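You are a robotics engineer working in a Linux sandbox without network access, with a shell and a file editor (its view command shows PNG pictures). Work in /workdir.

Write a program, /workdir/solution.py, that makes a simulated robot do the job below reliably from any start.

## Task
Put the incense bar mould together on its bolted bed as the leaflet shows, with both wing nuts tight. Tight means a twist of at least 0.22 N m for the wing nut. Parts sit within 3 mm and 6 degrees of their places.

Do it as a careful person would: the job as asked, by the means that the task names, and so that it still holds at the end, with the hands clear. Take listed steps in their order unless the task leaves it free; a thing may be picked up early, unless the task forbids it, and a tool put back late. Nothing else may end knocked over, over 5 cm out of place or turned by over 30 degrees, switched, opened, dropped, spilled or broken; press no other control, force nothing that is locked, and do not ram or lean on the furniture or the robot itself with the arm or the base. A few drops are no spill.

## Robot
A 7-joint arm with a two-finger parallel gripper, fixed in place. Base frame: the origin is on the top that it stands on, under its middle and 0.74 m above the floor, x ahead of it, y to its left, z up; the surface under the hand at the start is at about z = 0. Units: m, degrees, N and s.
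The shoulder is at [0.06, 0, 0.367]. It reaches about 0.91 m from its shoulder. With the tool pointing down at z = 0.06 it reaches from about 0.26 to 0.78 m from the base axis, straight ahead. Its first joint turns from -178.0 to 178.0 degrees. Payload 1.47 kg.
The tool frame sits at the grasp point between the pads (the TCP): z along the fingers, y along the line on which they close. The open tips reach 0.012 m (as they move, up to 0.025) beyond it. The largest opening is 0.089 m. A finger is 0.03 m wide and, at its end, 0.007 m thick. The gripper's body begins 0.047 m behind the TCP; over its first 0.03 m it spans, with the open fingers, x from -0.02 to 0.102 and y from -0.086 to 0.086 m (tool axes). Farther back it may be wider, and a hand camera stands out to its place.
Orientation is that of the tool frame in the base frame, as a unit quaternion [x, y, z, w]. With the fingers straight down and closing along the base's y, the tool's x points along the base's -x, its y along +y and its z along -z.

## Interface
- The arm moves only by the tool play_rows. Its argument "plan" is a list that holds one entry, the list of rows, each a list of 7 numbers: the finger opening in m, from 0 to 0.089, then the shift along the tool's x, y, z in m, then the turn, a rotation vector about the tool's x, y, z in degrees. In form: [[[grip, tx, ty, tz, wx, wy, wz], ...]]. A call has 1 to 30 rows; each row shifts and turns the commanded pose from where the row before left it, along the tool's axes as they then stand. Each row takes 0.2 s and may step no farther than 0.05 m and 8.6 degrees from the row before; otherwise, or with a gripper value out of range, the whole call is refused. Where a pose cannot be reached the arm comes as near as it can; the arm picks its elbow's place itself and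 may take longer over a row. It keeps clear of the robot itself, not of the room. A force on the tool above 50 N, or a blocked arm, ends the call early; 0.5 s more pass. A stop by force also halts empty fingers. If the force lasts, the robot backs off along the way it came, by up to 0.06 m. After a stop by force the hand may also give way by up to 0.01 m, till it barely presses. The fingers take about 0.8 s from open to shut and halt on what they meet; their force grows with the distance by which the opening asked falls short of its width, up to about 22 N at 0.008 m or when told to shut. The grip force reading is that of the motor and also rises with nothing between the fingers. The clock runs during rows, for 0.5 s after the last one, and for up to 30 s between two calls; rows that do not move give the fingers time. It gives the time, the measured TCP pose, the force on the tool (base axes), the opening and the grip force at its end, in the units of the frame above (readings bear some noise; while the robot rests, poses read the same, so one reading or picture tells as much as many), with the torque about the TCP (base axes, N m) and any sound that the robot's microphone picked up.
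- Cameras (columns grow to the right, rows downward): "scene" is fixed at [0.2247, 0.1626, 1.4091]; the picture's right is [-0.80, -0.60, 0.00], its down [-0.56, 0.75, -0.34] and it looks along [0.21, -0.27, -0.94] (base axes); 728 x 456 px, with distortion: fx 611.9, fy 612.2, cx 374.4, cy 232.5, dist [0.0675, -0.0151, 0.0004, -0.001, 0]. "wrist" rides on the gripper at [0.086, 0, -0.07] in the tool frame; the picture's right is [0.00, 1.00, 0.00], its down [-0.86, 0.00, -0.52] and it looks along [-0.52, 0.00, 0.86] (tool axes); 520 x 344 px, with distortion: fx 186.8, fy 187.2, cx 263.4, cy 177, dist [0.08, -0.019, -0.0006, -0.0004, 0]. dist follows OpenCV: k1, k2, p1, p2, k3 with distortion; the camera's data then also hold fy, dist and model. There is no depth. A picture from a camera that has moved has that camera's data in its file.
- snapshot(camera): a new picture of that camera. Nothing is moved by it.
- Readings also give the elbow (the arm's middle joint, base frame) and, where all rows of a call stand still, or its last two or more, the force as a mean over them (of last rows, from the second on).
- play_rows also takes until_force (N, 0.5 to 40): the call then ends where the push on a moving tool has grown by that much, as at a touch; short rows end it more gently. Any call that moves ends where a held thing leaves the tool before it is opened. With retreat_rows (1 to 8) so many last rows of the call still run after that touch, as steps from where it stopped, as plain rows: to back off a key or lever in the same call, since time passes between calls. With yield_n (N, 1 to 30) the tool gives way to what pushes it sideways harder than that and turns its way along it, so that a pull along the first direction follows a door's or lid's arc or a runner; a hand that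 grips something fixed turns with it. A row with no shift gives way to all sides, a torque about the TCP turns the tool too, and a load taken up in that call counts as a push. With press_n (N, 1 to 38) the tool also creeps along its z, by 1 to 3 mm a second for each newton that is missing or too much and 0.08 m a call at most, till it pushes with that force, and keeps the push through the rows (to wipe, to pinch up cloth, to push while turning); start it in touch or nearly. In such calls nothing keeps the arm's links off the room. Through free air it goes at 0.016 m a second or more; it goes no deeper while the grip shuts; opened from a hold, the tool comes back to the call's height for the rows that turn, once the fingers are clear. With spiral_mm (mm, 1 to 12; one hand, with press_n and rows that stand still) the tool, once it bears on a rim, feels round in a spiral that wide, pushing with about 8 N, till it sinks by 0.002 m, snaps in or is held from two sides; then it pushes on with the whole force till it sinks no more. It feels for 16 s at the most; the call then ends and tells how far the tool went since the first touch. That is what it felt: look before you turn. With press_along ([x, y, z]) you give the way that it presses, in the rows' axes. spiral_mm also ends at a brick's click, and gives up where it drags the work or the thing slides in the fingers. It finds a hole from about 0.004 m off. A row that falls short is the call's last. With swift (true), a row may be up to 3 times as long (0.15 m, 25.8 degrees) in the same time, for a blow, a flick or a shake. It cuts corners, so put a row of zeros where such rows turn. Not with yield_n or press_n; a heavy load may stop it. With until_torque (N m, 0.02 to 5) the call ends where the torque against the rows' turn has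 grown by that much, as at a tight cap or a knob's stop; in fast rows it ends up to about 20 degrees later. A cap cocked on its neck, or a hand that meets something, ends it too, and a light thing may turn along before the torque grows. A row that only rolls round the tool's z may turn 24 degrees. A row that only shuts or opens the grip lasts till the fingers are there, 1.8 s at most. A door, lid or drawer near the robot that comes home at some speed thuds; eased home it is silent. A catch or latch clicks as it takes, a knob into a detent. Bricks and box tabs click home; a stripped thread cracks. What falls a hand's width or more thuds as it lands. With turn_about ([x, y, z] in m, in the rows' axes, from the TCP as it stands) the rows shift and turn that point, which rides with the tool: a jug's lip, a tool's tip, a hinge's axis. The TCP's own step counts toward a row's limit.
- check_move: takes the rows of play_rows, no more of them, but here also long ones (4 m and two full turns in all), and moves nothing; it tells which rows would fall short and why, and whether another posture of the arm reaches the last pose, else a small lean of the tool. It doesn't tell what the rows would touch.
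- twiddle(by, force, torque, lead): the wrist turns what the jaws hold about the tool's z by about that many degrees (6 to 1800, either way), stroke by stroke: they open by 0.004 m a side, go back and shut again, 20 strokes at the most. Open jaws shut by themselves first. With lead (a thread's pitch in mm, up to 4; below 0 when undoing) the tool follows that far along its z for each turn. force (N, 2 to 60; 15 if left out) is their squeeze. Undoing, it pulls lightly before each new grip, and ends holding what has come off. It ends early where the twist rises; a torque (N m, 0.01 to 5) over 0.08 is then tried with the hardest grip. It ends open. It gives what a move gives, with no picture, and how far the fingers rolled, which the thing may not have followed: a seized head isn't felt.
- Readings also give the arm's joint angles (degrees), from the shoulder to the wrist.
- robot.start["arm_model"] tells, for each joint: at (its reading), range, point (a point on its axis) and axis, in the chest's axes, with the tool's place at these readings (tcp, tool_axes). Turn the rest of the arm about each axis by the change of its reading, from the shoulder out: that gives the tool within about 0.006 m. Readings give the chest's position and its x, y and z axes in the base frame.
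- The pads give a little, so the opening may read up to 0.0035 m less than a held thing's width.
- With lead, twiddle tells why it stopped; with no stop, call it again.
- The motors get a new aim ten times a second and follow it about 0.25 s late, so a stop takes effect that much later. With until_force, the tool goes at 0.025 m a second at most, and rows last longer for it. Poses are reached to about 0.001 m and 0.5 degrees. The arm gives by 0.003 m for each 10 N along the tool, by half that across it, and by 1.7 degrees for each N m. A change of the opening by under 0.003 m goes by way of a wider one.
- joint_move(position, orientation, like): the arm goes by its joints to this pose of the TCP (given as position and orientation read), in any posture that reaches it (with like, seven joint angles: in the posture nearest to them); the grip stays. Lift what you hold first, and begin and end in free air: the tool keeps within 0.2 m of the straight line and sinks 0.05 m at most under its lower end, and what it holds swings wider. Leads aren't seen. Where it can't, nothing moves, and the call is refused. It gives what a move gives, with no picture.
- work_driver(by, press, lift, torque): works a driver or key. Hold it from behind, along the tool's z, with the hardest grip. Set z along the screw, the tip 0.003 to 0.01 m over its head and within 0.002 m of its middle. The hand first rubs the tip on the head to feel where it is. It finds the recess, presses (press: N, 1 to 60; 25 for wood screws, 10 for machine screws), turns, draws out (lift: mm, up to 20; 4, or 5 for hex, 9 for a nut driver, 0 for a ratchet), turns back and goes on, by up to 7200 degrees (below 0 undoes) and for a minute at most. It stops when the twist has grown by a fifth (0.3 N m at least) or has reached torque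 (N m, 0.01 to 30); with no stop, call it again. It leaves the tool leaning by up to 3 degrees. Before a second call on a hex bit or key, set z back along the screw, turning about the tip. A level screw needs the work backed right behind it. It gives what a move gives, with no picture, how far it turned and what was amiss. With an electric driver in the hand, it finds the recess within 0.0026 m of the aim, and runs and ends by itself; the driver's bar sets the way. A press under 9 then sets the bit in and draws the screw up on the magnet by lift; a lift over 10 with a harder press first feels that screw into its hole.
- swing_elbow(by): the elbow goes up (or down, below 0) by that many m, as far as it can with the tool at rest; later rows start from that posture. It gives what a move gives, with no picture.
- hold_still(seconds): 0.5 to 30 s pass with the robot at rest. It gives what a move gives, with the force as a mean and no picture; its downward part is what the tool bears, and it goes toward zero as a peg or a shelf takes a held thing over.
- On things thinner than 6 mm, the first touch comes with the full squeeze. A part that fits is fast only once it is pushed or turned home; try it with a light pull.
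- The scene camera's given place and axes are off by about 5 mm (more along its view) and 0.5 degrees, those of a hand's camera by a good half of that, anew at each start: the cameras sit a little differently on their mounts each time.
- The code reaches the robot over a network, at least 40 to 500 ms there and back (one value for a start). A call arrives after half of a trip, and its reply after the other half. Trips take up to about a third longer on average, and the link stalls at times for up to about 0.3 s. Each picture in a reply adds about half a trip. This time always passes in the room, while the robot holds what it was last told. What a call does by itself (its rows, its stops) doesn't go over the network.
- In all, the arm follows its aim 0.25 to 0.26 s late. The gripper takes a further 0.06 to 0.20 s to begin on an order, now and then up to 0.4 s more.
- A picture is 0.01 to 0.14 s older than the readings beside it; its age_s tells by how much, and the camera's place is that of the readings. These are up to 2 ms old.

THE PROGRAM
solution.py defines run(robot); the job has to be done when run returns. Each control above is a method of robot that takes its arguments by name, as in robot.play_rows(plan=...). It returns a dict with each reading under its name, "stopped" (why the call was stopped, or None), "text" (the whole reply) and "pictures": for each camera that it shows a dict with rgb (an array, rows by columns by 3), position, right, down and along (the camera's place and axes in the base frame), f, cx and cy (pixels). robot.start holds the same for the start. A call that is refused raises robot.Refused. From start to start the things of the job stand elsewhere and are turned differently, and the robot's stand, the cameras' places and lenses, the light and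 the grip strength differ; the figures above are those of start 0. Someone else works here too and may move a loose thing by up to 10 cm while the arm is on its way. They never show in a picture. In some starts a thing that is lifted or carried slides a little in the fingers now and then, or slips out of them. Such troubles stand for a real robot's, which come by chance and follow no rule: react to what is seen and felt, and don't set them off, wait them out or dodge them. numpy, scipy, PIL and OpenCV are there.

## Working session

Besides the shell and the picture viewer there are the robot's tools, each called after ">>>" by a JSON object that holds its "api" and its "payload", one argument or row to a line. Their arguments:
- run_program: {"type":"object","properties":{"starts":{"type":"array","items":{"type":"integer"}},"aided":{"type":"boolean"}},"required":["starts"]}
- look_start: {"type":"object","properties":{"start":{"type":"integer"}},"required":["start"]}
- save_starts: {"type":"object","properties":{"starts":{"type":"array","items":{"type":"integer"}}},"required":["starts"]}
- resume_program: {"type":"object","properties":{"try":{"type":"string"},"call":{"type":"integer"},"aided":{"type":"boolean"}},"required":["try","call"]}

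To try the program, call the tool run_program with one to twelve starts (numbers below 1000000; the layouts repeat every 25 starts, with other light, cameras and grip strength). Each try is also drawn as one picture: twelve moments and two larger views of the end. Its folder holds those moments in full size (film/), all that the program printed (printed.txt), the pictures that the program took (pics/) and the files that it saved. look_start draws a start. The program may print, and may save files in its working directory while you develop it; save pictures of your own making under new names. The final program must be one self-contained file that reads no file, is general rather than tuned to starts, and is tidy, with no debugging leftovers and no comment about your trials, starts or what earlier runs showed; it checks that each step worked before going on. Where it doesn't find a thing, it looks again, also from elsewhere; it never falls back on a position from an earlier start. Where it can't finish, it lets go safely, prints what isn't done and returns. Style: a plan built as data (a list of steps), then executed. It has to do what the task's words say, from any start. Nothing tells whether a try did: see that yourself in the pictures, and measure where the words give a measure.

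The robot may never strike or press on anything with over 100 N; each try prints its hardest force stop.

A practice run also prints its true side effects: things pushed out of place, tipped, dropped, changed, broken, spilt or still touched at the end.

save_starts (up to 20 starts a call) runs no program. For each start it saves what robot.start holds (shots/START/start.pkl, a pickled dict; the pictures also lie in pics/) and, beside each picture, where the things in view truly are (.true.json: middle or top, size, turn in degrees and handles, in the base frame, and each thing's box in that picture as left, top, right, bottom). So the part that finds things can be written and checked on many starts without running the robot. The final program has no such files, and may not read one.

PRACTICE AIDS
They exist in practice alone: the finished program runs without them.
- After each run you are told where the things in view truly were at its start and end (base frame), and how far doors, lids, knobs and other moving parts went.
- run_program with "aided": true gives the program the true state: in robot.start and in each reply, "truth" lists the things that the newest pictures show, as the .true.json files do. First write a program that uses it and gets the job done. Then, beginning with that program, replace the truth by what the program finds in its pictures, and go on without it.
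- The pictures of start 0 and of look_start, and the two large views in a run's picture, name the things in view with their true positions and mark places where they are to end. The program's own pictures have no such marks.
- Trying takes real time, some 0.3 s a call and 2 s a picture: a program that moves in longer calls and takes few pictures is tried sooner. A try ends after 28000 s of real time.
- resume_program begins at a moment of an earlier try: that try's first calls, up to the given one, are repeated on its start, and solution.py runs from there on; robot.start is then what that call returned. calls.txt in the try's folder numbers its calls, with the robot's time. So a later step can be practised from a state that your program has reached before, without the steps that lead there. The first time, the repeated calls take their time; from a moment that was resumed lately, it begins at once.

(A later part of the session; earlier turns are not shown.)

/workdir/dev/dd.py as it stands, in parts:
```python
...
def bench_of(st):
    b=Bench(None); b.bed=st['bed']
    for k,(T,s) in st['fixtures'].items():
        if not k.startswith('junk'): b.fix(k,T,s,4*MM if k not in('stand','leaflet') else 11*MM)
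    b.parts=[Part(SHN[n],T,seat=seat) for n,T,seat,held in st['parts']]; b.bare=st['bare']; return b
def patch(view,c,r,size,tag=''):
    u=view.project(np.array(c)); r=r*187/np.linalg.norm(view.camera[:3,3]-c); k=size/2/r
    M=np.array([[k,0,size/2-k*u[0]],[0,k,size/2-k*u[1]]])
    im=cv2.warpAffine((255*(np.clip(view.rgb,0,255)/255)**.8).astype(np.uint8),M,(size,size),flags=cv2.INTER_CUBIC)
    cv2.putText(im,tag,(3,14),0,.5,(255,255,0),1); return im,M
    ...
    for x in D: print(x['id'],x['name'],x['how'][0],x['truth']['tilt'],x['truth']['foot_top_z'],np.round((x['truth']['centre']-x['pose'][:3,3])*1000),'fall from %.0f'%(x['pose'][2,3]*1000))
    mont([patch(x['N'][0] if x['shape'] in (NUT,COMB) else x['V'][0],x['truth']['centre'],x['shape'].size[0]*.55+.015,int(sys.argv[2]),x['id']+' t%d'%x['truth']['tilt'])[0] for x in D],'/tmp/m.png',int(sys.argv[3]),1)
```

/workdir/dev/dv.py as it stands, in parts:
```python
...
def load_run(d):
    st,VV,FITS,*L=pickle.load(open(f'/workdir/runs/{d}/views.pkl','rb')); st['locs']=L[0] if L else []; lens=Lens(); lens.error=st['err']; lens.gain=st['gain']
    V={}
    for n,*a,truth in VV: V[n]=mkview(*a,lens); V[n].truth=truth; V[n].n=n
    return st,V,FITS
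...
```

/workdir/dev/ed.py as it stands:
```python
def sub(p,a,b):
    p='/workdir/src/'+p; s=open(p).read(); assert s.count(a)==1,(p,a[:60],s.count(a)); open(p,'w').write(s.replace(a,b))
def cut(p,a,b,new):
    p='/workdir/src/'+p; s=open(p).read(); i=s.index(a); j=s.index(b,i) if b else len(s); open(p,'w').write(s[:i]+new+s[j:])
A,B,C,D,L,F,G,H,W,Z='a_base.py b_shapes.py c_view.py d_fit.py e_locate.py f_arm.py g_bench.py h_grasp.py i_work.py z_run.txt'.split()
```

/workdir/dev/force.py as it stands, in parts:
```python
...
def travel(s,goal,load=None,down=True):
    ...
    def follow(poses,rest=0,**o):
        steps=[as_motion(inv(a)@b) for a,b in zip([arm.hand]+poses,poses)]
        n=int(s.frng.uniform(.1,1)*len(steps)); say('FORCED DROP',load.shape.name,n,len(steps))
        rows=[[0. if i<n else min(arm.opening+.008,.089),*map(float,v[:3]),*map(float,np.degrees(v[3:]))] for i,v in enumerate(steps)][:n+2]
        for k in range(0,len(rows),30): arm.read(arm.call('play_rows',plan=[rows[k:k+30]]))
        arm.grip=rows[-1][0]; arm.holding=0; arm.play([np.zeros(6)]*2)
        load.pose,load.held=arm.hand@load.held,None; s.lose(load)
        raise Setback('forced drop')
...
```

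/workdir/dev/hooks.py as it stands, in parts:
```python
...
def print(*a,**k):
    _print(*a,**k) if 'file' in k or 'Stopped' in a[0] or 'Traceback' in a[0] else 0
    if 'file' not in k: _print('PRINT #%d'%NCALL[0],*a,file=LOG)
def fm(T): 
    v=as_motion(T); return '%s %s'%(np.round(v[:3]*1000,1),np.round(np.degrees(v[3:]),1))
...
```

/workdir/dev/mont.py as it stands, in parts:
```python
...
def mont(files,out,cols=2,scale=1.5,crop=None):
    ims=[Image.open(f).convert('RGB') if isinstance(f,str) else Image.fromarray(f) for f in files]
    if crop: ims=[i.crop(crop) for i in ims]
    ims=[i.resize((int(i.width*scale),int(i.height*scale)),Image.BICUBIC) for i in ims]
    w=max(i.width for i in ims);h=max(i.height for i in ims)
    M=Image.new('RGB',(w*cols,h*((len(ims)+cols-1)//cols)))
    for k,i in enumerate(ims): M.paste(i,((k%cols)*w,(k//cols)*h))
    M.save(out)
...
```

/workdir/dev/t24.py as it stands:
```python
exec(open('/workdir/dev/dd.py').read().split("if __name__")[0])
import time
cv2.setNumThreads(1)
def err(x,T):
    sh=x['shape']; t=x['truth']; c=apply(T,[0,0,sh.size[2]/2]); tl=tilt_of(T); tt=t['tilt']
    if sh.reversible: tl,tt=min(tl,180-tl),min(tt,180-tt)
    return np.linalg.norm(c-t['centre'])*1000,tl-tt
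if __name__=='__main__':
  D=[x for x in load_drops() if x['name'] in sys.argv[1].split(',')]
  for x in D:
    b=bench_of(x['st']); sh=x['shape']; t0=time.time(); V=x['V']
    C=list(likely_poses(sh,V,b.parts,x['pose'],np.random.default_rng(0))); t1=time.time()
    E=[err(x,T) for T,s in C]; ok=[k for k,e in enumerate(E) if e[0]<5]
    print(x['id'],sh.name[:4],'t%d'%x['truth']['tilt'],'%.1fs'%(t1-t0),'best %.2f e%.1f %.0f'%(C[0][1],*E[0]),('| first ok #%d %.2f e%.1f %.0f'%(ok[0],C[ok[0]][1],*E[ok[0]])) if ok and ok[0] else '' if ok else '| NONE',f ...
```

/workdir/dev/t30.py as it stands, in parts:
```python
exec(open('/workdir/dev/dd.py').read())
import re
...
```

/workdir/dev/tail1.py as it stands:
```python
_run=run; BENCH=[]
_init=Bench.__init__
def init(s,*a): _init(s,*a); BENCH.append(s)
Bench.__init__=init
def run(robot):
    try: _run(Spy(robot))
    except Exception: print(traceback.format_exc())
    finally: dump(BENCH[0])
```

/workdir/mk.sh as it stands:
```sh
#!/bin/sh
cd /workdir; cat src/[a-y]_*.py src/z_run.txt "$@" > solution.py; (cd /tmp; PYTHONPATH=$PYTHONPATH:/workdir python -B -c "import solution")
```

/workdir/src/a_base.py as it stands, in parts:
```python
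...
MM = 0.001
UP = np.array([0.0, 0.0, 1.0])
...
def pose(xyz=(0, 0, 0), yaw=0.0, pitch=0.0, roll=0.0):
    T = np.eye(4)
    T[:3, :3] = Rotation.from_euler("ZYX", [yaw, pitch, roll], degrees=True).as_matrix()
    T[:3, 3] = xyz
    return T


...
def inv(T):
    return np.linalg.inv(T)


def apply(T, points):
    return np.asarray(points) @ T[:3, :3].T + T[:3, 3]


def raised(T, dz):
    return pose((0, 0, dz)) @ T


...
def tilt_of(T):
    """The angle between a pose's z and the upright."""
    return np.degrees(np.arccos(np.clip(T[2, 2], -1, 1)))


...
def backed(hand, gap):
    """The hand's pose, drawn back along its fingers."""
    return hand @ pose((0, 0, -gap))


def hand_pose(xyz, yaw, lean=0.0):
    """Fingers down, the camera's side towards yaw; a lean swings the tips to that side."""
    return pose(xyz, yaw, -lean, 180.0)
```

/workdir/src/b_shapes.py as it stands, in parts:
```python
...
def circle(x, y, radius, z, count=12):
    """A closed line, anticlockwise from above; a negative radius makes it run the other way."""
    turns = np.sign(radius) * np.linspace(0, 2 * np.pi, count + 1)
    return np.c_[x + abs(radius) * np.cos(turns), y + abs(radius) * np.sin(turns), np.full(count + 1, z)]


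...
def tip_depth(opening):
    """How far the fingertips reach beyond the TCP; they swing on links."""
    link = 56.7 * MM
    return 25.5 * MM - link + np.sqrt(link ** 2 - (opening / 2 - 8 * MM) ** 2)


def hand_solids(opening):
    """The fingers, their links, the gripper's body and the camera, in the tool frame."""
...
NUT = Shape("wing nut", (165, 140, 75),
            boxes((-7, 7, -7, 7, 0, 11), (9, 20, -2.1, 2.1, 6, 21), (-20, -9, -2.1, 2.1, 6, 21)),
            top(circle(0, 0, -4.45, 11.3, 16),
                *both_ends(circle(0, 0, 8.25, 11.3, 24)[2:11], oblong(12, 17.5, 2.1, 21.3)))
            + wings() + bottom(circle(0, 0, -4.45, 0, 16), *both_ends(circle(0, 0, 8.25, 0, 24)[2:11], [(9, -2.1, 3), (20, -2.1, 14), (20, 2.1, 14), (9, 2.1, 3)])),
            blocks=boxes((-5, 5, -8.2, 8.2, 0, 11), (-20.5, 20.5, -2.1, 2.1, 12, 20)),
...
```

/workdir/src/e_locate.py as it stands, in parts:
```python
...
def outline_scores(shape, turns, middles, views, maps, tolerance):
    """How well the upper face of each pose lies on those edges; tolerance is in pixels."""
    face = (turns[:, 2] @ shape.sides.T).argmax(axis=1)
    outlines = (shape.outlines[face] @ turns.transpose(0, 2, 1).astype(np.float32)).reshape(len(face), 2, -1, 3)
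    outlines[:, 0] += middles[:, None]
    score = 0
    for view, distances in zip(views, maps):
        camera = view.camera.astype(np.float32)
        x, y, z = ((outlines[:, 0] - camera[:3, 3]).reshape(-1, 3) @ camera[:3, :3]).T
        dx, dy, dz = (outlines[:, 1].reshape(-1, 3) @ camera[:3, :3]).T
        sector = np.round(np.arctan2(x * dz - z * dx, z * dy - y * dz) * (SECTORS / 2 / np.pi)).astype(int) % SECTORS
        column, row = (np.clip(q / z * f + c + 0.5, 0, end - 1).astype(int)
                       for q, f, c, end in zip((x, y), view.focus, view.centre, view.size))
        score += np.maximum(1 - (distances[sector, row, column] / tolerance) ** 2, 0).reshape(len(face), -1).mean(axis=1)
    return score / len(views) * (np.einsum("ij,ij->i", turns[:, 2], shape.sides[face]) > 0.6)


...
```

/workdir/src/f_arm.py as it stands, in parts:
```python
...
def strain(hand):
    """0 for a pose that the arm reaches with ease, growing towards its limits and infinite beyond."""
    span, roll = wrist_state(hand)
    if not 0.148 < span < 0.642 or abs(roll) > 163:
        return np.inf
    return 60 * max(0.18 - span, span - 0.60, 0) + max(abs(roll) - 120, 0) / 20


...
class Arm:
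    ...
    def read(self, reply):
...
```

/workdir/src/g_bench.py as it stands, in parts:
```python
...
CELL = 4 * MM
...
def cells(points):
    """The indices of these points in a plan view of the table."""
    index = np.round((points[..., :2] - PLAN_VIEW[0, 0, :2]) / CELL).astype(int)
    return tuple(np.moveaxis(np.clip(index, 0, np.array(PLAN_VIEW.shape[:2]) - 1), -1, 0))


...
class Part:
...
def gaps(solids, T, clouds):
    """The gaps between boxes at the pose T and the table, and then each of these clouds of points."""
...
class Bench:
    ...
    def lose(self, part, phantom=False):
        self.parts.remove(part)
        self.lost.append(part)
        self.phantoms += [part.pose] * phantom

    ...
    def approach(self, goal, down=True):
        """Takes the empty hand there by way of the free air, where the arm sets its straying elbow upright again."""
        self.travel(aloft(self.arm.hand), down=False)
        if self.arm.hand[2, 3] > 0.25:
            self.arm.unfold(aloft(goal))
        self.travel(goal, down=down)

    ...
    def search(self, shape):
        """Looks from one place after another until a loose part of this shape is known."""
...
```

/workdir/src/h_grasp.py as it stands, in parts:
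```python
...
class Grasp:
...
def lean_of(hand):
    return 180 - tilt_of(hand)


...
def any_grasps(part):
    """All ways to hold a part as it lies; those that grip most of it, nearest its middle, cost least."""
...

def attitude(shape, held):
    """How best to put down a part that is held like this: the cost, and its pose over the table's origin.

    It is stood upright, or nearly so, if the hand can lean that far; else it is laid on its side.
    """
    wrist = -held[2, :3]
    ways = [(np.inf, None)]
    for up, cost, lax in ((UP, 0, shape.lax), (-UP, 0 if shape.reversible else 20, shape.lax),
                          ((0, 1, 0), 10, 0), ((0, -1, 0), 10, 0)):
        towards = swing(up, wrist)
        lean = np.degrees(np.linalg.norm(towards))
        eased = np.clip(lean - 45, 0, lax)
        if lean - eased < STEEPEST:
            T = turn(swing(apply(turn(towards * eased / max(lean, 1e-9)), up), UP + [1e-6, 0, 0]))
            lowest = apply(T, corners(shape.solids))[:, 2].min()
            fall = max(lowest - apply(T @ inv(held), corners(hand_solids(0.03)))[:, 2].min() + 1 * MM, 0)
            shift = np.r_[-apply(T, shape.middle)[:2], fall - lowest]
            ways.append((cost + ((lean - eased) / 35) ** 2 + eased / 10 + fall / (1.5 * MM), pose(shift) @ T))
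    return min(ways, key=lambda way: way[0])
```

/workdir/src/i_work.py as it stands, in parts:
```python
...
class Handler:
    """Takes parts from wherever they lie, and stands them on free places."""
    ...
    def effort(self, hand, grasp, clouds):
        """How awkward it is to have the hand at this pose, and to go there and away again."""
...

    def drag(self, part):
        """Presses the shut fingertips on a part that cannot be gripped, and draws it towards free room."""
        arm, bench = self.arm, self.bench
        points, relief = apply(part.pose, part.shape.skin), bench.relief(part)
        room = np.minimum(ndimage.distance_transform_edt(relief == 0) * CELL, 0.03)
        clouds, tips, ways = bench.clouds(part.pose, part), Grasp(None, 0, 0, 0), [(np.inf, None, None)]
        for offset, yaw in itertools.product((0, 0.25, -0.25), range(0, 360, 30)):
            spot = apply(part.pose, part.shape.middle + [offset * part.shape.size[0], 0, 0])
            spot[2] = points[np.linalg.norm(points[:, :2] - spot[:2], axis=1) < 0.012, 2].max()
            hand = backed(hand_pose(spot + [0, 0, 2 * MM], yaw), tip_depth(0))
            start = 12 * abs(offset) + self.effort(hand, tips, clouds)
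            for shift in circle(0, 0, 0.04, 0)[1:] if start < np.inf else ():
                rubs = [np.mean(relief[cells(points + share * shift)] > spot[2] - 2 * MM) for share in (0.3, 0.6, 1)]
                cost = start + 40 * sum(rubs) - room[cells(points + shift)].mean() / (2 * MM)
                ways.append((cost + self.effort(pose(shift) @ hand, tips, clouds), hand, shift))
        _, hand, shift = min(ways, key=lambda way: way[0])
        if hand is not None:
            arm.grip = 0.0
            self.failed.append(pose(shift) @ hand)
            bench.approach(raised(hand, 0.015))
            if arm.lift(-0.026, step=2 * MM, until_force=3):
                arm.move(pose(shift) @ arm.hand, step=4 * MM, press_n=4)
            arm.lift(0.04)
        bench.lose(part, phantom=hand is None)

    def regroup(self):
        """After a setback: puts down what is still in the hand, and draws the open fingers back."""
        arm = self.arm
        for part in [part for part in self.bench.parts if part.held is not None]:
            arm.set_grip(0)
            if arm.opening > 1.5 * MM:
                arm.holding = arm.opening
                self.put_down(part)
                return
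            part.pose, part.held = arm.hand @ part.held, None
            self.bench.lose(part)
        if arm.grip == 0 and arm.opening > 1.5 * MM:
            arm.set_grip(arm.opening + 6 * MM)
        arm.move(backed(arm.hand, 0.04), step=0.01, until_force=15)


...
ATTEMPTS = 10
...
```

```bash
cd /workdir; cat src/d_fit.py
```

```text
# ---------------------------------------------------------------- fitting shapes to pictures

ON_TABLE = np.array([10 * MM, 10 * MM, 0.05 * MM, 1e-4, 1e-4, 0.2])
IN_HAND = np.array([1.8 * MM, 0.7 * MM, 2.0 * MM, 0.005, 0.017, 0.008])
IN_SEAT = np.array([3 * MM, 3 * MM, 2 * MM, 0.03, 0.03, 0.03])
ANYHOW = np.array([5 * MM, 5 * MM, 5 * MM, 0.15, 0.1, 0.1])


@dataclass
class Fit:
    pose: np.ndarray
    match: float        # share of the edges in view that show where they should
    seen: float         # share of the edges that were in view
    stray: float = 0    # how far the pose is from the first guess, in spreads


def likeness(colours, paint, slack=1.0):
    """1 for this paint, or a brighter or purer shade of it; towards 0 for darker shades and other hues."""
    paint = np.asarray(paint)
    light, full = colours.sum(axis=-1, keepdims=True) + 1, paint.sum(axis=-1, keepdims=True) + 1
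    hue, tint = colours / light - 1 / 3, paint / full - 1 / 3
    purity = (hue * tint).sum(axis=-1, keepdims=True) / ((tint * tint).sum(axis=-1, keepdims=True) + 1e-9)
    darker = np.minimum(np.log(light / full), 0)[..., 0] / 0.3
    stray = np.linalg.norm(hue - np.clip(purity, 1, 1.5) * tint, axis=-1) / 0.055
    return 1 / (1 + (darker ** 2 + stray ** 2) / slack ** 2)


def colours_at(view, pixels):
    return sample(view.raw, pixels) * view.lens.gain


def lit(shape, T):
    """Which rim points belong to faces that look up."""
    return T[..., 2, :3] @ shape.normals.T > 0.6


def in_sight(view, shape, T, screens=()):
    """Which lit rim points the picture shows; screens are (pose, boxes) of things that may hide them."""
    points = apply(T, shape.rim)
    facing = ((apply(inv(T), view.camera[:3, 3]) - shape.rim) * shape.normals).sum(axis=1) > 0
    shown = lit(shape, T) & facing & view.in_frame(view.project(points), 3) & ~view.hidden(points)
    for place, solids in [(T, shape.solids + np.array([[0.3], [-0.3]]) * MM), *screens]:
        shown &= ~blocked(solids, apply(inv(place), view.camera[:3, 3]), apply(inv(place), points))
    return shown


def rim_pixels(view, shape, T, shown):
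    """Pixels of these rim points, and the unit vectors that point from them into the face."""
    points = apply(T, shape.rim[shown])
    pixels = view.project(points)
    along = view.project(points + 0.2 * MM * shape.tangents[shown] @ T[:3, :3].T) - pixels
    along /= np.linalg.norm(along, axis=1, keepdims=True) + 1e-9
    return pixels, np.c_[along[:, 1], -along[:, 0]]


def find_edges(view, shape, T, shown, reach):
    """For each rim point: the nearby edge pixel with the part's paint inside, its normal, and its clearness."""
    pixels, normals = rim_pixels(view, shape, T, shown)
    steps = np.arange(-reach - 2, reach + 2.01, 0.5)
    colours = colours_at(view, pixels[:, None] + normals[:, None] * steps[:, None])
    inside, outside = colours[:, 5:-1], colours[:, 1:-5]
    slack = np.interp(distance(T, view.camera), [0.15, 0.33], [2.4, 1.4])   # near the hand, parts lie in its shadow
    slope = np.linalg.norm(colours[:, 3:-1] - colours[:, 1:-3], axis=2)
    crest = (slope[:, 1:-1] >= slope[:, :-2]) & (slope[:, 1:-1] > slope[:, 2:])
    merit = crest * likeness(inside, shape.paint, slack) ** 2 * (1 - likeness(outside, inside))
    best = (merit * np.exp(-0.3 * (steps[3:-3] / reach) ** 2)).argmax(axis=1)
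    each = np.arange(len(pixels))
    offset = steps[3:-3][best] + 0.5 * vertex(*(slope[each, best + k] for k in range(3)))
    return pixels + normals * offset[:, None], normals, np.clip(merit[each, best] / 0.12, 0, 1)


def fit(shape, T, views, spread=ON_TABLE, reach=4.0, screens=(), pivot=np.zeros(3), start=np.zeros(6)):
    """Refines the pose T; spread is how far each of its six freedoms may be off, in its own axes at the pivot.

    A seventh freedom is by how many pixels blur makes the whole outline swell or shrink.
    """
    v, match, seen = np.r_[start / spread, 0], 0.0, 0.0
    spread, there, back = np.r_[spread, 0.4], T @ pose(pivot), pose(-pivot)
    for reach in (reach, max(reach / 2, 1.5), 1.5, 1.5):
        P = there @ motion(v * spread) @ back
        sights = [(view, in_sight(view, shape, P, screens)) for view in views]
        sights = [(view, shown) for view, shown in sights if shown.sum() >= 8]
        if not sights:
            return Fit(T, 0.0, 0.0)
        edges, normals, clear = map(np.concatenate, zip(*(find_edges(view, shape, P, shown, reach)
                                                         for view, shown in sights)))

        def gaps(v):
            points = apply(there @ motion(v * spread) @ back, shape.rim)
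            pixels = np.vstack([view.project(points[shown]) for view, shown in sights])
            return ((pixels - edges) * normals).sum(axis=1) - v[6] * spread[6]

        for _ in range(3):
            gap = gaps(v)
            slopes = np.column_stack([(gaps(v + 1e-3 * e) - gap) / 1e-3 for e in np.eye(7)])
            weight = clear / (1 + (gap / (0.35 * reach)) ** 2)
            v -= np.linalg.solve(slopes.T * weight @ slopes + np.eye(7), slopes.T * weight @ gap + v)
        share = np.concatenate([shape.weight[shown] for _, shown in sights])
        match = np.average(clear * (abs(gaps(v)) < 0.9), weights=share)
        seen = np.average(np.any([shown for _, shown in sights], axis=0), weights=shape.weight * lit(shape, P))
    return Fit(there @ motion(v * spread) @ back, match, seen, np.linalg.norm(v[:6]))


def best_of(shape, poses, view, screens=()):
    """Of these poses, the one whose rim has most of the part's paint inside and least outside."""
    poses = np.array(poses)
    shown = in_sight(view, shape, poses[0], screens)
    if not shown.any():
        return poses[0]
    step = 1.3 * distance(poses[0], view.camera) / view.focus[0] * shape.inward[shown]
    turns, shifts = poses[:, :3, :3].transpose(0, 2, 1), poses[:, None, :3, 3]
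    inside, outside = (likeness(colours_at(view, view.project(points @ turns + shifts)), shape.paint)
                       for points in (shape.rim[shown] + step, shape.rim[shown] - step))
    return poses[((inside - outside) @ shape.weight[shown]).argmax()]


def along(T, reach, pitch):
    """T, and poses beside it along its x."""
    return [T] + [T @ pose((x, 0, 0)) for x in np.arange(-reach, reach + 1e-6, pitch)]


def fit_held(shape, T, view):
    """Fits a part that was gripped at the pose T, and may since have sunk or swung between the pads."""
    pads = apply(inv(T) @ view.hand, (0, 0, 18 * MM))
    spread = IN_HAND * [1, 1, 1, 1, 1 + min(abs(pads[0]), 0.03) / 0.015, 1]
    fits = [fit(shape, T, [view], spread, 4, pivot=pads, start=(0, 0, sunk * MM, 0, np.radians(swung), 0))
            for sunk in (0, -4, 4, -8, 8) for swung in (0, 3.5, -3.5, 7, -7, 11, -11)]
    return max(fits, key=lambda found: found.match - 0.02 * min(found.stray, 4))


def spots_on_level(shape, view, level, count):
    """The likeliest places for this shape standing at this height, from a plan view of the picture."""
    pitch = max(2 * MM, shape.size[0] / 90)
    upper = lit(shape, pose())
    heights, counts = np.unique(shape.rim[upper, 2], return_counts=True)
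    main = upper & (abs(shape.rim[:, 2] - heights[counts.argmax()]) < 4 * MM)
    middle = view.on_plane([[view.centre[0], 0.42 * view.size[1]]], level + heights[counts.argmax()])[0]
    axis = np.arange(-0.9 * view.camera[2, 3] - shape.size[0] / 4, 0.9 * view.camera[2, 3] + shape.size[0] / 4, pitch)
    grid = middle + np.stack([*np.meshgrid(axis, axis), np.zeros((len(axis),) * 2)], -1)
    pixels = view.project(grid)
    plan = (likeness(colours_at(view, pixels), shape.paint) * view.in_frame(pixels, 0)).astype(np.float32)
    radius = int(np.linalg.norm(shape.rim[main, :2], axis=1).max() / pitch) + 3
    top, turn = np.zeros_like(plan), np.zeros_like(plan)
    for yaw in np.arange(0, shape.period, min(12.0, np.degrees(1.8 / radius))):
        stencil = np.zeros((2 * radius + 1,) * 2, np.float32)
        for side in (1, -1):
            cells = apply(pose(yaw=yaw), shape.rim[main] / pitch + side * 1.1 * shape.inward[main]) + radius
            np.add.at(stencil, tuple(np.round(cells[:, 1::-1]).astype(int).T), side / main.sum())
        score = cv2.filter2D(plan, -1, stencil, borderType=cv2.BORDER_CONSTANT)
        turn[score > top] = yaw
        top = np.maximum(top, score)
    for _ in range(count):
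        row, column = np.unravel_index(top.argmax(), top.shape)
        if top[row, column] < 0.12:
            return
        spot = pose((*grid[row, column, :2], level), turn[row, column])
        top[(abs(apply(inv(spot), grid)[..., :2]) < shape.size[:2] / 2 + 6 * MM).all(axis=-1)] = 0
        yield spot


def detect(shape, view, count):
    """Fits of this shape wherever the picture seems to show one."""
    fits = []
    for level in shape.levels:
        for T in spots_on_level(shape, view, level * MM, count):
            T = best_of(shape, [T @ pose(yaw=yaw) for yaw in range(0, shape.period, 12)], view)
            found = fit(shape, T, [view], reach=3)
            if found.match > 0.5:
                fits.append(fit(shape, best_of(shape, along(found.pose, 0.03, 1.5 * MM), view), [view], reach=2))
    return fits
```

```bash
cd /workdir; cat > dev/t31.py <<'E'
exec(open('/workdir/dev/dd.py').read())
st,V,F=load_run(sys.argv[1]); ns=[int(a) for a in sys.argv[3:]]; c=np.array(eval(sys.argv[2]))*MM
mont([patch(V[n],c,.05,330,str(n))[0] for n in ns],'/tmp/m.png',4,1)
E
python dev/t31.py 022_start39 394,-223,20 1207 1209 1211 1215 1217 1219 1231 1233 1235 1263 1265 1267
```

```text
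(no output)
```

View /tmp/m.png

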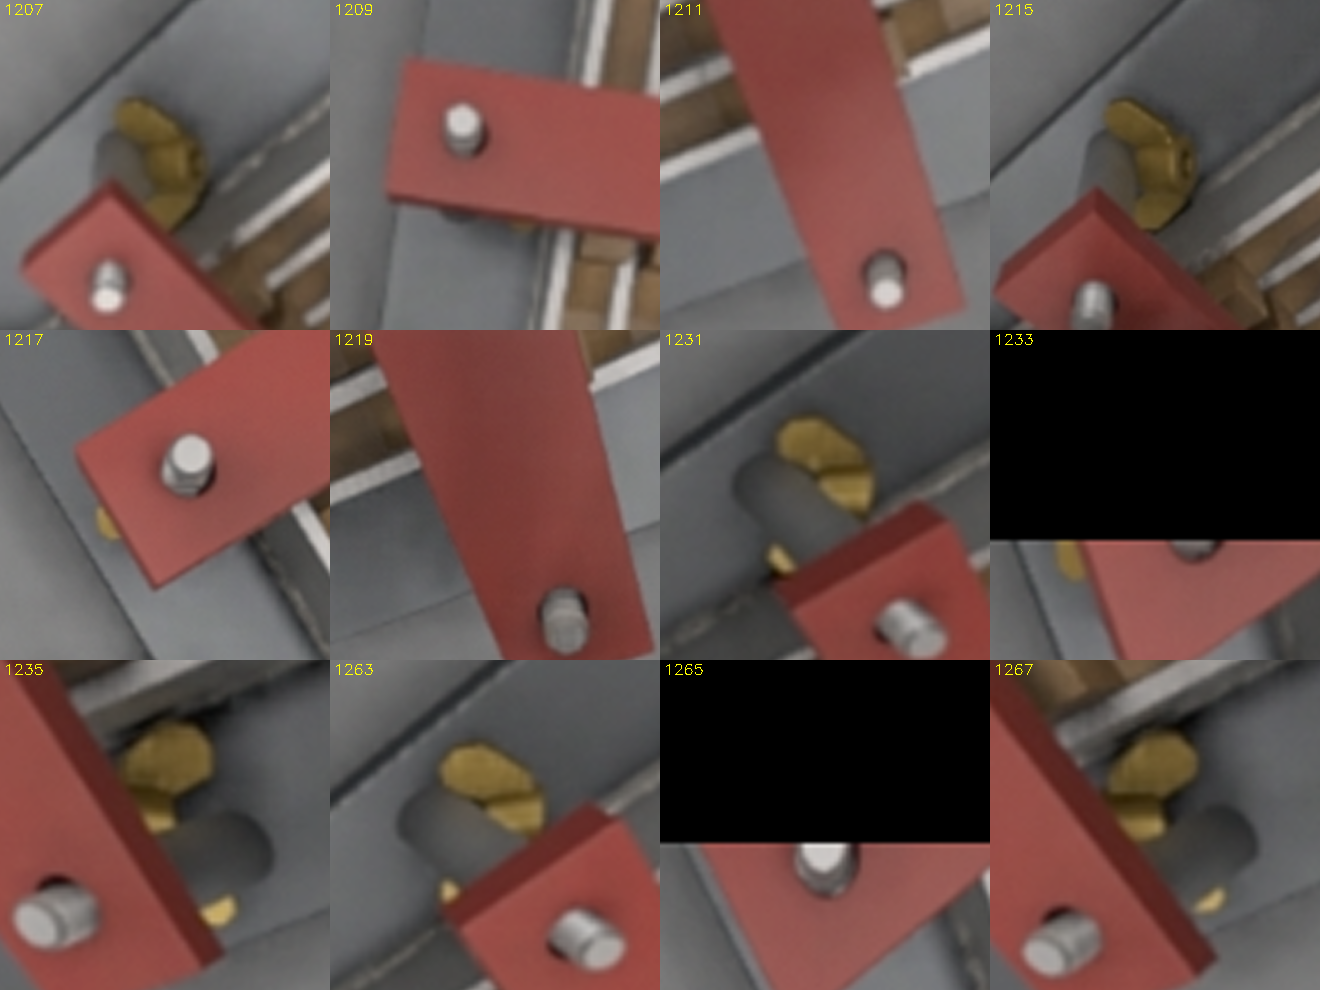

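```bash
cd /workdir; ls runs | tr '\n' ' '; echo; for r in 017 018 019 020 021 022; do for d in runs/${r}_*; do [ -f $d/log.txt ] && python - $d <<'E'
import sys,re
t=open(sys.argv[1]+'/log.txt').read().split('\n'); out=[]; last=''; ph=''
for i,l in enumerate(t):
    if l.startswith('grip'): last=l[5:]
    if l and not l.startswith(' ') and not l.startswith('PRINT'): ph=l.split()[0]
    if 'slipped' in l and l.startswith('PRINT'):
        m=re.search(r' p \[([^]]*)\]',t[i-1]) or re.search(r' p \[([^]]*)\]',t[i-2]); out.append('%s/%s/z%s'%(last,ph,m and m[1].split()[-1]))
print(sys.argv[1][5:],sum(l.startswith('grip') for l in t),out)
E
done; done
```

```text
003_start11 004_start2 005_start2 006_start2 007_start11 008_start0 008_start12 008_start6 009_start0 009_start1 009_start10 009_start13 009_start14 009_start3 009_start4 009_start5 009_start6 009_start7 009_start8 009_start9 010_start5 011_start5 012_start5 013_start2 013_start5 014_start0 014_start1 014_start10 014_start2 014_start3 014_start4 014_start6 014_start7 014_start8 014_start9 015_start2 015_start5 016_start15 016_start16 016_start17 016_start18 016_start19 016_start20 016_start21 016_start22 016_start23 016_start24 017_start10 017_start11 017_start2 017_start20 017_start5 017_start8 018_start8 019_start8 020_start10 020_start11 020_start13 020_start5 020_start7 020_start8 021_start26 021_start29 021_start30 021_start32 021_start34 021_start36 021_start38 021_start43 022_start25 022_start27 022_start28 022_start37 022_start39 022_start40 022_start42 022_start44 
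017_start10 24 []
017_start11 51 []
017_start2 21 []
017_start20 18 []
017_start5 8 ['end comb/insert/z77.6', 'wall/insert/z88.8']
017_start8 30 []
018_start8 0 []
019_start8 0 []
020_start10 24 ['wing nut/grip/z126.4', 'wing nut/regroup/z166.6', 'wing nut/regroup/z206.8', 'wing nut/regroup/z247.', 'wing nut/regroup/z286.2', 'wing nut/regroup/z326.6', 'wing nut/regroup/z366.9', 'wing nut/regroup/z406.8', 'wing nut/regroup/z446.7', 'wing nut/regroup/z487.5', 'wing nut/regroup/z526.4', 'wing nut/regroup/z566.4', 'wing nut/regroup/z606.5', 'wing nut/regroup/z646.1', 'wing nut/regroup/z686.2', 'wing nut/regroup/z715.1', 'wing nut/regroup/z715.3', 'wing nut/regroup/z715.4', 'wing nut/regroup/z715.2', 'wing nut/regroup/z715.3', 'wing nut/regroup/z715.5', 'wing nut/regroup/z715.7', 'wing nut/regroup/z716.4']
020_start11 31 []
020_start13 11 ['wall/topple/z83.7']
020_start5 34 ['wing nut/put_down/z60.', 'wing nut/grip/z45.9']
020_start7 21 ['wing nut/grip/z133.5', 'wing nut/regroup/z168.3', 'wing nut/regroup/z208.1', 'wing nut/regroup/z248.6', 'wing nut/regroup/z288.', 'wing nut/regroup/z327.9', 'wing nut/regroup/z368.3', 'wing nut/regroup/z407.4', 'wing nut/regroup/z447.4', 'wing nut/regroup/z488.2', 'wing nut/regroup/z528.3', 'wing nut/regroup/z567.9', 'wing nut/regroup/z607.8', 'wing nut/regroup/z647.7', 'wing nut/regroup/z688.1', 'wing nut/regroup/z727.9', 'wing nut/regroup/z730.5', 'wing nut/regroup/z730.1', 'wing nut/regroup/z731.', 'wing nut/regroup/z730.7', 'wing nut/regroup/z730.8', 'wing nut/regroup/z730.8', 'wing nut/regroup/z730.8']
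020_start8 18 ['wing nut/grip/z131.9', 'wing nut/regroup/z172.1', 'wing nut/regroup/z211.7', 'wing nut/regroup/z252.', 'wing nut/regroup/z291.8', 'wing nut/regroup/z332.2', 'wing nut/regroup/z372.3', 'wing nut/regroup/z412.5', 'wing nut/regroup/z452.5', 'wing nut/regroup/z491.7', 'wing nut/regroup/z531.7', 'wing nut/regroup/z571.5', 'wing nut/regroup/z612.2', 'wing nut/regroup/z651.1', 'wing nut/regroup/z691.8', 'wing nut/regroup/z693.', 'wing nut/regroup/z692.7', 'wing nut/regroup/z693.', 'wing nut/regroup/z692.5', 'wing nut/regroup/z693.7', 'wing nut/regroup/z694.3', 'wing nut/regroup/z694.1', 'wing nut/regroup/z695.5']
021_start26 17 ['wall/grip/z59.7', 'wing nut/start_nut/z130.1']
021_start29 14 []
021_start30 13 []
021_start32 14 []
021_start34 21 ['wall/insert/z76.5', 'wall/grip/z68.9']
021_start36 23 ['end comb/insert/z98.7', 'rammer/insert/z120.8']
021_start38 19 ['wall/insert/z100.3', 'wall/put_down/z82.6', 'wall/grip/z60.4', 'rammer/insert/z134.9']
021_start43 13 []
022_start25 23 ['end comb/put_down/z67.4']
022_start27 20 ['press bar/insert/z90.4']
022_start28 24 []
022_start37 28 []
022_start39 45 ['wall/grip/z100.8', 'wing nut/put_down/z68.4']
022_start40 61 ['end comb/insert/z73.6', 'wing nut/put_down/z60.5', 'wing nut/put_down/z47.1', 'wing nut/put_down/z60.6']
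022_start42 23 []
022_start44 20 []
```

```bash
cd /workdir; cat dev/t26.py; cat dev/t28.py; cat dev/mont.py
```

```text
exec(open('/workdir/dev/t24.py').read().split("\nif __name__")[0])
D=[x for x in load_drops() if x['name'] in sys.argv[1].split(',') or x['id'] in sys.argv[1].split(',')]
for x in D:
    b=bench_of(x['st']); sh=x['shape']; t0=time.time(); V=x['V']
    C=sorted([b.appraise(sh,T,V) for T in likely_poses(sh,V,b.parts,x['pose'],np.random.default_rng(0))],key=lambda c:-c[0]); t1=time.time()
    E=[err(x,p.pose) for s,p in C]; ok=[k for k,e in enumerate(E) if e[0]<5 and abs(e[1])<30]
    print(x['id'],sh.name[:4],'t%d'%x['truth']['tilt'],'%.0fs'%(t1-t0),'%.2f e%.1f %.0f'%(C[0][0],*E[0]),'' if C[0][1].views else 'snap',('| ok #%d %.2f e%.1f %.0f'%(ok[0],C[ok[0]][0],*E[ok[0]])) if ok and ok[0] else '' if ok else '| NONE',flush=True)
from dd import *
st,V,F=load_run('017_start11')
class FA: pass
for k in (-1,-2,-5,-20,-21):
    name,T,ns,s,P=st['locs'][k]
    b=bench_of(s); part=Part(NUT,P,True); b.parts.append(part)
    h=Handler(None,b)
    for g in wing_grasps(part):
        hand=P@g.hand; own=[apply(P,NUT.skin)]
        print(np.round(P[2,:3],2),np.round(hand[:3,3]*1000,1),'strain',strain(hand),'own',gaps(hand_solids(g.width+3*MM),hand,own)*1000,'att',attitude(NUT,inv(g.hand))[0],'tilt',tilt_of(attitude(NUT,inv(g.hand))[1]),'eff',h.effort(hand,g,b.clouds(P,part)))
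import sys
from PIL import Image
def mont(files,out,cols=2,scale=1.5,crop=None):
    ims=[Image.open(f).convert('RGB') if isinstance(f,str) else Image.fromarray(f) for f in files]
    if crop: ims=[i.crop(crop) for i in ims]
    ims=[i.resize((int(i.width*scale),int(i.height*scale)),Image.BICUBIC) for i in ims]
    w=max(i.width for i in ims);h=max(i.height for i in ims)
    M=Image.new('RGB',(w*cols,h*((len(ims)+cols-1)//cols)))
    for k,i in enumerate(ims): M.paste(i,((k%cols)*w,(k//cols)*h))
    M.save(out)
if __name__=='__main__':
    mont(sys.argv[4:],sys.argv[1],int(sys.argv[2]),float(sys.argv[3]))
```

```bash
cd /workdir; cat > /tmp/e.py <<'E'
exec(open('/workdir/dev/ed.py').read())
cut(H,'def attitude(','        towards = swing','''def attitude(shape, held):
    """How best to put down a part that is held like this: the cost, and its pose over the table's origin.

    It is stood upright, or nearly so, if the hand can lean that far; else it is laid on its side or let fall onto it.
    """
    wrist, ways = -held[2, :3], [(np.inf, None)]
    wrong, tipping = (0, 0) if shape.reversible else (40, 45)
    for up, cost, lax in ((UP, 0, shape.lax), (-UP, wrong, shape.lax), ((0, 1, 0), 10, tipping), ((0, -1, 0), 10, tipping)):
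''')
cut(W,'    def drag(self','    def regroup','''    def drag(self, part):
        """Presses the shut fingertips on a part that cannot be gripped, and draws it towards free room."""
        arm, bench = self.arm, self.bench
        points, relief = apply(part.pose, part.shape.skin), bench.relief(part)
        room = np.minimum(ndimage.distance_transform_edt(relief == 0) * CELL, 0.03)
        clouds, tips, ways = bench.clouds(part.pose, part), Grasp(None, 0, 0, 0), [(np.inf, None, None)]
        for offset, yaw, roll in itertools.product((0, 0.2, -0.2, 0.35, -0.35), range(0, 360, 30), (0, 30, -30)):
            spot = apply(part.pose, part.shape.middle + [offset * part.shape.size[0], 0, 0])
            spot[2] = points[np.linalg.norm(points[:, :2] - spot[:2], axis=1) < 0.009, 2].max()
            edge = np.array([0, 7 * MM * np.sign(roll), tip_depth(0)])
            hand = hand_pose(spot + [0, 0, 2 * MM], yaw) @ pose(roll=roll) @ pose(-edge)
            start = 12 * abs(offset) + abs(roll) / 10 + self.effort(hand, tips, clouds)
            for shift in circle(0, 0, 0.04, 0)[1:] if start < np.inf else ():
                rubs = [np.mean(relief[cells(points + share * shift)] > spot[2] - 2 * MM) for share in (0.3, 0.6, 1)]
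                ways.append((start + 40 * sum(rubs) - room[cells(points + shift)].mean() / (2 * MM), hand, shift))
        for cost, hand, shift in sorted(ways, key=lambda way: way[0])[:-1]:
            if all(self.effort(pose(share * shift) @ hand, tips, clouds) < 6 for share in (0.5, 1)):
                arm.grip = 0.0
                self.failed.append(pose(shift) @ hand)
                bench.approach(backed(raised(hand, 6 * MM), 0.05))
                arm.move(raised(hand, 6 * MM), step=5 * MM, until_force=4)
                if arm.lift(-0.017, step=2 * MM, until_force=3):
                    arm.move(pose(shift) @ arm.hand, step=4 * MM, press_n=4, press_along=(-arm.hand[2, :3]).tolist())
                arm.move(backed(arm.hand, 0.05), step=0.01)
                break
        bench.lose(part)

''')
sub(L,"score += np.maximum(1 - (distances[sector, row, column] / tolerance) ** 2, 0).reshape(len(face), -1).mean(axis=1)",
"score += (1 - np.minimum(distances[sector, row, column] / tolerance, 1) ** 2).reshape(len(face), -1).mean(axis=1)")
E
python /tmp/e.py; cat > dev/t32.py <<'E'
from dd import *
import time
st,V,F=load_run('022_start39')
class FA:
    hand=np.eye(4); grip=0
    def move(s,T,**k): print('move',np.round(apply(inv(b.bed),apply(T,(0,0,tip_depth(0))))*1000),'z',np.round(b.bed[:3,:3].T@T[:3,2],2),k); s.hand=T
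    def lift(s,dz,**k): return 'x'
for name,T,ns,s,P in st['locs']:
  if P is not None and ns[0] in (1231,1263):
    b=bench_of(s); part=Part(NUT,P,True); b.parts.append(part); b.approach=lambda T:print('approach')
    h=Handler(FA(),b); t=time.time(); h.drag(part); print(time.time()-t)
P=pose((0.3,-.3,.0213),30,0,180); b=bench_of(s); part=Part(NUT,P,True); 
for g in sorted(any_grasps(part),key=lambda g:g.cost)[:400:40]:
    c,T=attitude(NUT,inv(g.hand)); print(fm(g.hand),round(g.cost,1),g.width,round(c,1),T is not None and (tilt_of(T),lean_of(T@g.hand),T[2,3]))
E
cd dev; python t32.py
```

```text
1.8346443176269531
1.801438331604004
[-0.   0.  -1.7] [0. 0. 0.] 0.9 0.004200000000000001 27.3 (np.float64(134.999999999833), np.float64(45.000000000167006), np.float64(0.03308430924295097))
[-0.   0.  -5.7] [0. 0. 0.] 1.2 0.004200000000000001 25.4 (np.float64(134.999999999833), np.float64(45.000000000167006), np.float64(0.030255882118213027))
[  0.  -12.  -13.9] [ -0.  -0. -90.] 1.4 0.01 16.2 (np.float64(134.999999999833), np.float64(45.000000000167006), np.float64(0.016334186645368814))
[ 11.1   0.  -12.7] [  0. -15.   0.] 1.6 0.016399999999999998 18.9 (np.float64(133.0795027855307), np.float64(45.00003307985722), np.float64(0.023546032494581134))
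[-2.1  0.  -2.8] [  0. -30.   0.] 1.7 0.004200000000000001 24.1 (np.float64(127.76121828347223), np.float64(45.00005225927529), np.float64(0.03331433220790682))
[-16.9   0.  -11.2] [ 0. 15.  0.] 1.9 0.016399999999999998 18.9 (np.float64(133.07953149791345), np.float64(44.99996692038971), np.float64(0.023546005581139517))
[ 8.   0.  -8.4] [  0. -30.   0.] 2.0 0.016399999999999998 19.4 (np.float64(127.76121828347223), np.float64(45.00005225927529), np.float64(0.026278802511737163))
[-11.8   0.   -2.9] [ 0. 30.  0.] 2.1 0.004200000000000001 20.8 (np.float64(127.76126953037537), np.float64(44.99994774082003), np.float64(0.0283645801621205))
[-18.4   0.   -2.4] [ 46.6   0.  173.9] 2.2 0.016399999999999998 19.4 (np.float64(127.76126953037537), np.float64(44.99994774082003), np.float64(0.026278784694994624))
[  0.   -0.  -20.4] [ -0.  -0. -90.] 2.4 0.01 16.2 (np.float64(134.999999999833), np.float64(45.000000000167006), np.float64(0.016334186645368814))
```

```bash
cd /workdir/dev; cat > t33.py <<'E'
from dd import *
st,V,F=load_run('022_start39')
for name,T,ns,s,P in st['locs']:
  if P is not None and ns[0] in (1263,):
    b=bench_of(s); part=Part(NUT,P,True); b.parts.append(part); h=Handler(None,b); B=inv(b.bed)
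    print(np.round(apply(B@P,np.array([(20,0,17),(-20,0,17),(0,0,0),(0,0,11)])*MM)*1000), np.round(b.bed[:3,:2],2), np.round(b.bed[:3,3],3))
    points=apply(P,NUT.skin); clouds=b.clouds(P,part); tips=Grasp(None,0,0,0)
    for offset,yaw,roll in itertools.product((0.35,-0.35),range(0,360,30),(0,30,-30)):
            spot = apply(part.pose, part.shape.middle + [offset * part.shape.size[0], 0, 0])
            spot[2] = points[np.linalg.norm(points[:, :2] - spot[:2], axis=1) < 0.009, 2].max()
            edge = np.array([0, 7 * MM * np.sign(roll), tip_depth(0)])
            hand = hand_pose(spot + [0, 0, 2 * MM], yaw) @ pose(roll=roll) @ pose(-edge)
            g=gaps(hand_solids(0),hand,clouds).min()*1000
            if g>-3: print(offset,yaw,roll,np.round(apply(B,spot)*1000),np.round((B@hand)[:3,2],2),'%.1f'%g,strain(hand),h.effort(hand,tips,clouds))
E
python t33.py
```

```text
[[14. 67. 17.]
 [-5. 32. 19.]
 [18. 43. 26.]
 [ 9. 47. 21.]] [[ 1. -0.]
 [ 0.  1.]
 [ 0.  0.]] [ 0.384 -0.27  -0.001]
0.35 60 30 [20. 57. 32.] [-0.43  0.25 -0.87] -2.2 0.0 inf
0.35 90 30 [20. 57. 32.] [-0.5   0.   -0.87] 0.6 0.0 inf
0.35 120 30 [20. 57. 32.] [-0.43 -0.25 -0.87] -2.1 1.0980769288195986 inf
0.35 240 -30 [20. 57. 32.] [-0.43  0.25 -0.87] -2.2 0.0 inf
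0.35 270 -30 [20. 57. 32.] [-0.5   0.   -0.87] 0.6 0.0 inf
0.35 300 -30 [20. 57. 32.] [-0.43 -0.25 -0.87] -2.1 0.0 inf
```

```bash
cd /workdir; cat > /tmp/e.py <<'E'
exec(open('/workdir/dev/ed.py').read())
sub(W,"""itertools.product((0, 0.2, -0.2, 0.35, -0.35), range(0, 360, 30), (0, 30, -30)):
            spot = apply(part.pose, part.shape.middle + [offset * part.shape.size[0], 0, 0])
            spot[2] = points[np.linalg.norm(points[:, :2] - spot[:2], axis=1) < 0.009, 2].max()
""","""itertools.product((0, 0.25, -0.25), range(0, 360, 30), (0, 25, -25, 50, -50)):
            spot = apply(part.pose, part.shape.middle + [offset * part.shape.size[0], 0, 0])
            spot = points[(points[:, 2] - 0.5 * np.linalg.norm(points[:, :2] - spot[:2], axis=1)).argmax()]
""")
sub(W,"pose(share * shift) @ hand, tips, clouds) < 6 for","pose(share * shift) @ hand, tips, clouds) < 6 for")
E
python /tmp/e.py; cd dev; python t32.py | head -12
```

```text
1.7919306755065918
1.7347350120544434
[-0.   0.  -1.7] [0. 0. 0.] 0.9 0.004200000000000001 27.3 (np.float64(134.999999999833), np.float64(45.000000000167006), np.float64(0.03308430924295097))
[-0.   0.  -5.7] [0. 0. 0.] 1.2 0.004200000000000001 25.4 (np.float64(134.999999999833), np.float64(45.000000000167006), np.float64(0.030255882118213027))
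[  0.  -12.  -13.9] [ -0.  -0. -90.] 1.4 0.01 16.2 (np.float64(134.999999999833), np.float64(45.000000000167006), np.float64(0.016334186645368814))
[ 11.1   0.  -12.7] [  0. -15.   0.] 1.6 0.016399999999999998 18.9 (np.float64(133.0795027855307), np.float64(45.00003307985722), np.float64(0.023546032494581134))
[-2.1  0.  -2.8] [  0. -30.   0.] 1.7 0.004200000000000001 24.1 (np.float64(127.76121828347223), np.float64(45.00005225927529), np.float64(0.03331433220790682))
[-16.9   0.  -11.2] [ 0. 15.  0.] 1.9 0.016399999999999998 18.9 (np.float64(133.07953149791345), np.float64(44.99996692038971), np.float64(0.023546005581139517))
[ 8.   0.  -8.4] [  0. -30.   0.] 2.0 0.016399999999999998 19.4 (np.float64(127.76121828347223), np.float64(45.00005225927529), np.float64(0.026278802511737163))
[-11.8   0.   -2.9] [ 0. 30.  0.] 2.1 0.004200000000000001 20.8 (np.float64(127.76126953037537), np.float64(44.99994774082003), np.float64(0.0283645801621205))
[-18.4   0.   -2.4] [ 46.6   0.  173.9] 2.2 0.016399999999999998 19.4 (np.float64(127.76126953037537), np.float64(44.99994774082003), np.float64(0.026278784694994624))
[  0.   -0.  -20.4] [ -0.  -0. -90.] 2.4 0.01 16.2 (np.float64(134.999999999833), np.float64(45.000000000167006), np.float64(0.016334186645368814))
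```

```bash
cd /workdir/dev; python - <<'E'
s=open('t33.py').read()
s=s.replace("(0.35,-0.35),range(0,360,30),(0,30,-30)","(0,0.25,-0.25),range(0,360,30),(0,25,-25,50,-50)").replace("spot[2] = points[np.linalg.norm(points[:, :2] - spot[:2], axis=1) < 0.009, 2].max()","spot = points[(points[:, 2] - 0.5 * np.linalg.norm(points[:, :2] - spot[:2], axis=1)).argmax()]").replace("g>-3","g>-6")
open('t33.py','w').write(s)
E
python t33.py
```

```text
[[14. 67. 17.]
 [-5. 32. 19.]
 [18. 43. 26.]
 [ 9. 47. 21.]] [[ 1. -0.]
 [ 0.  1.]
 [ 0.  0.]] [ 0.384 -0.27  -0.001]
0 60 50 [15. 45. 32.] [-0.66  0.38 -0.64] -4.9 0.0 inf
0 90 25 [15. 45. 32.] [-0.42  0.   -0.91] -3.0 0.0 inf
0 90 50 [15. 45. 32.] [-0.77  0.   -0.64] -1.7 0.14115021498213737 inf
0 120 50 [15. 45. 32.] [-0.66 -0.38 -0.64] -3.0 1.291555353966278 inf
0 150 50 [15. 45. 32.] [-0.38 -0.66 -0.64] -3.2 inf inf
0 240 -50 [15. 45. 32.] [-0.66  0.38 -0.64] -4.9 0.0 inf
0 270 -25 [15. 45. 32.] [-0.42  0.   -0.91] -3.0 0.0 inf
0 270 -50 [15. 45. 32.] [-0.77  0.   -0.64] -1.7 0.0 inf
0 300 -50 [15. 45. 32.] [-0.66 -0.38 -0.64] -3.0 0.0 inf
0 330 -50 [15. 45. 32.] [-0.38 -0.66 -0.64] -3.2 0.0 inf
0.25 0 -50 [19. 51. 32.] [-0.   -0.77 -0.64] -4.0 0.0 inf
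0.25 30 50 [19. 51. 32.] [-0.38  0.66 -0.64] -3.5 0.0 inf
0.25 60 25 [19. 51. 32.] [-0.37  0.21 -0.91] -5.2 0.0 inf
0.25 60 50 [19. 51. 32.] [-0.66  0.38 -0.64] -2.1 0.0 inf
0.25 90 25 [19. 51. 32.] [-0.42  0.   -0.91] -1.5 0.0 inf
0.25 90 50 [19. 51. 32.] [-0.77  0.   -0.64] -1.4 0.09738750554117317 inf
0.25 120 25 [19. 51. 32.] [-0.37 -0.21 -0.91] -4.4 1.170159703937108 inf
0.25 120 50 [19. 51. 32.] [-0.66 -0.38 -0.64] -1.7 1.257570478291386 inf
0.25 150 50 [19. 51. 32.] [-0.38 -0.66 -0.64] -3.0 inf inf
0.25 180 50 [19. 51. 32.] [-0.   -0.77 -0.64] -4.0 inf inf
0.25 210 -50 [19. 51. 32.] [-0.38  0.66 -0.64] -3.5 0.0 inf
0.25 240 -25 [19. 51. 32.] [-0.37  0.21 -0.91] -5.2 0.0 inf
0.25 240 -50 [19. 51. 32.] [-0.66  0.38 -0.64] -2.1 0.0 inf
0.25 270 -25 [19. 51. 32.] [-0.42  0.   -0.91] -1.5 0.0 inf
0.25 270 -50 [19. 51. 32.] [-0.77  0.   -0.64] -1.4 0.0 inf
0.25 300 -25 [19. 51. 32.] [-0.37 -0.21 -0.91] -4.4 0.0 inf
0.25 300 -50 [19. 51. 32.] [-0.66 -0.38 -0.64] -1.7 0.0 inf
0.25 330 -50 [19. 51. 32.] [-0.38 -0.66 -0.64] -3.0 0.0 inf
-0.25 60 50 [12. 38. 32.] [-0.66  0.38 -0.64] -6.0 0.0 inf
-0.25 90 50 [12. 38. 32.] [-0.77  0.   -0.64] -4.3 0.18459467170476246 inf
-0.25 120 50 [12. 38. 32.] [-0.66 -0.38 -0.64] -3.1 1.3254085246146403 inf
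-0.25 150 50 [12. 38. 32.] [-0.38 -0.66 -0.64] -5.0 inf inf
-0.25 240 -50 [12. 38. 32.] [-0.66  0.38 -0.64] -6.0 0.0 inf
-0.25 270 -50 [12. 38. 32.] [-0.77  0.   -0.64] -4.3 0.0 inf
-0.25 300 -50 [12. 38. 32.] [-0.66 -0.38 -0.64] -3.1 0.0 inf
-0.25 330 -50 [12. 38. 32.] [-0.38 -0.66 -0.64] -5.0 0.0 inf
```

```bash
cd /workdir; sed -i 's/n=int(s.frng.uniform(.1,1)\*len(steps))/n=int(s.frng.uniform(FLO,1.02)*len(steps)); n=min(n,len(steps)-1)/; s/^FP=.5; FMAX=\(.*\)/FP=.5; FLO=.1; FMAX=\1/' dev/force.py; tail -3 dev/force.py; cat > dev/nutstress.py <<'E'
FP=1.; FLO=.7; FMAX={'liner':0,'end comb':0,'wall':0,'rammer':0,'press bar':0,'wing nut':7}; ATTEMPTS=16
E
./mk.sh dev/hooks.py dev/force.py dev/nutstress.py dev/tail1.py
```

```text
    finally: del arm.follow
Bench.travel=travel
FP=.5; FLO=.1; FMAX={'wall':2,'rammer':1,'wing nut':3}
```

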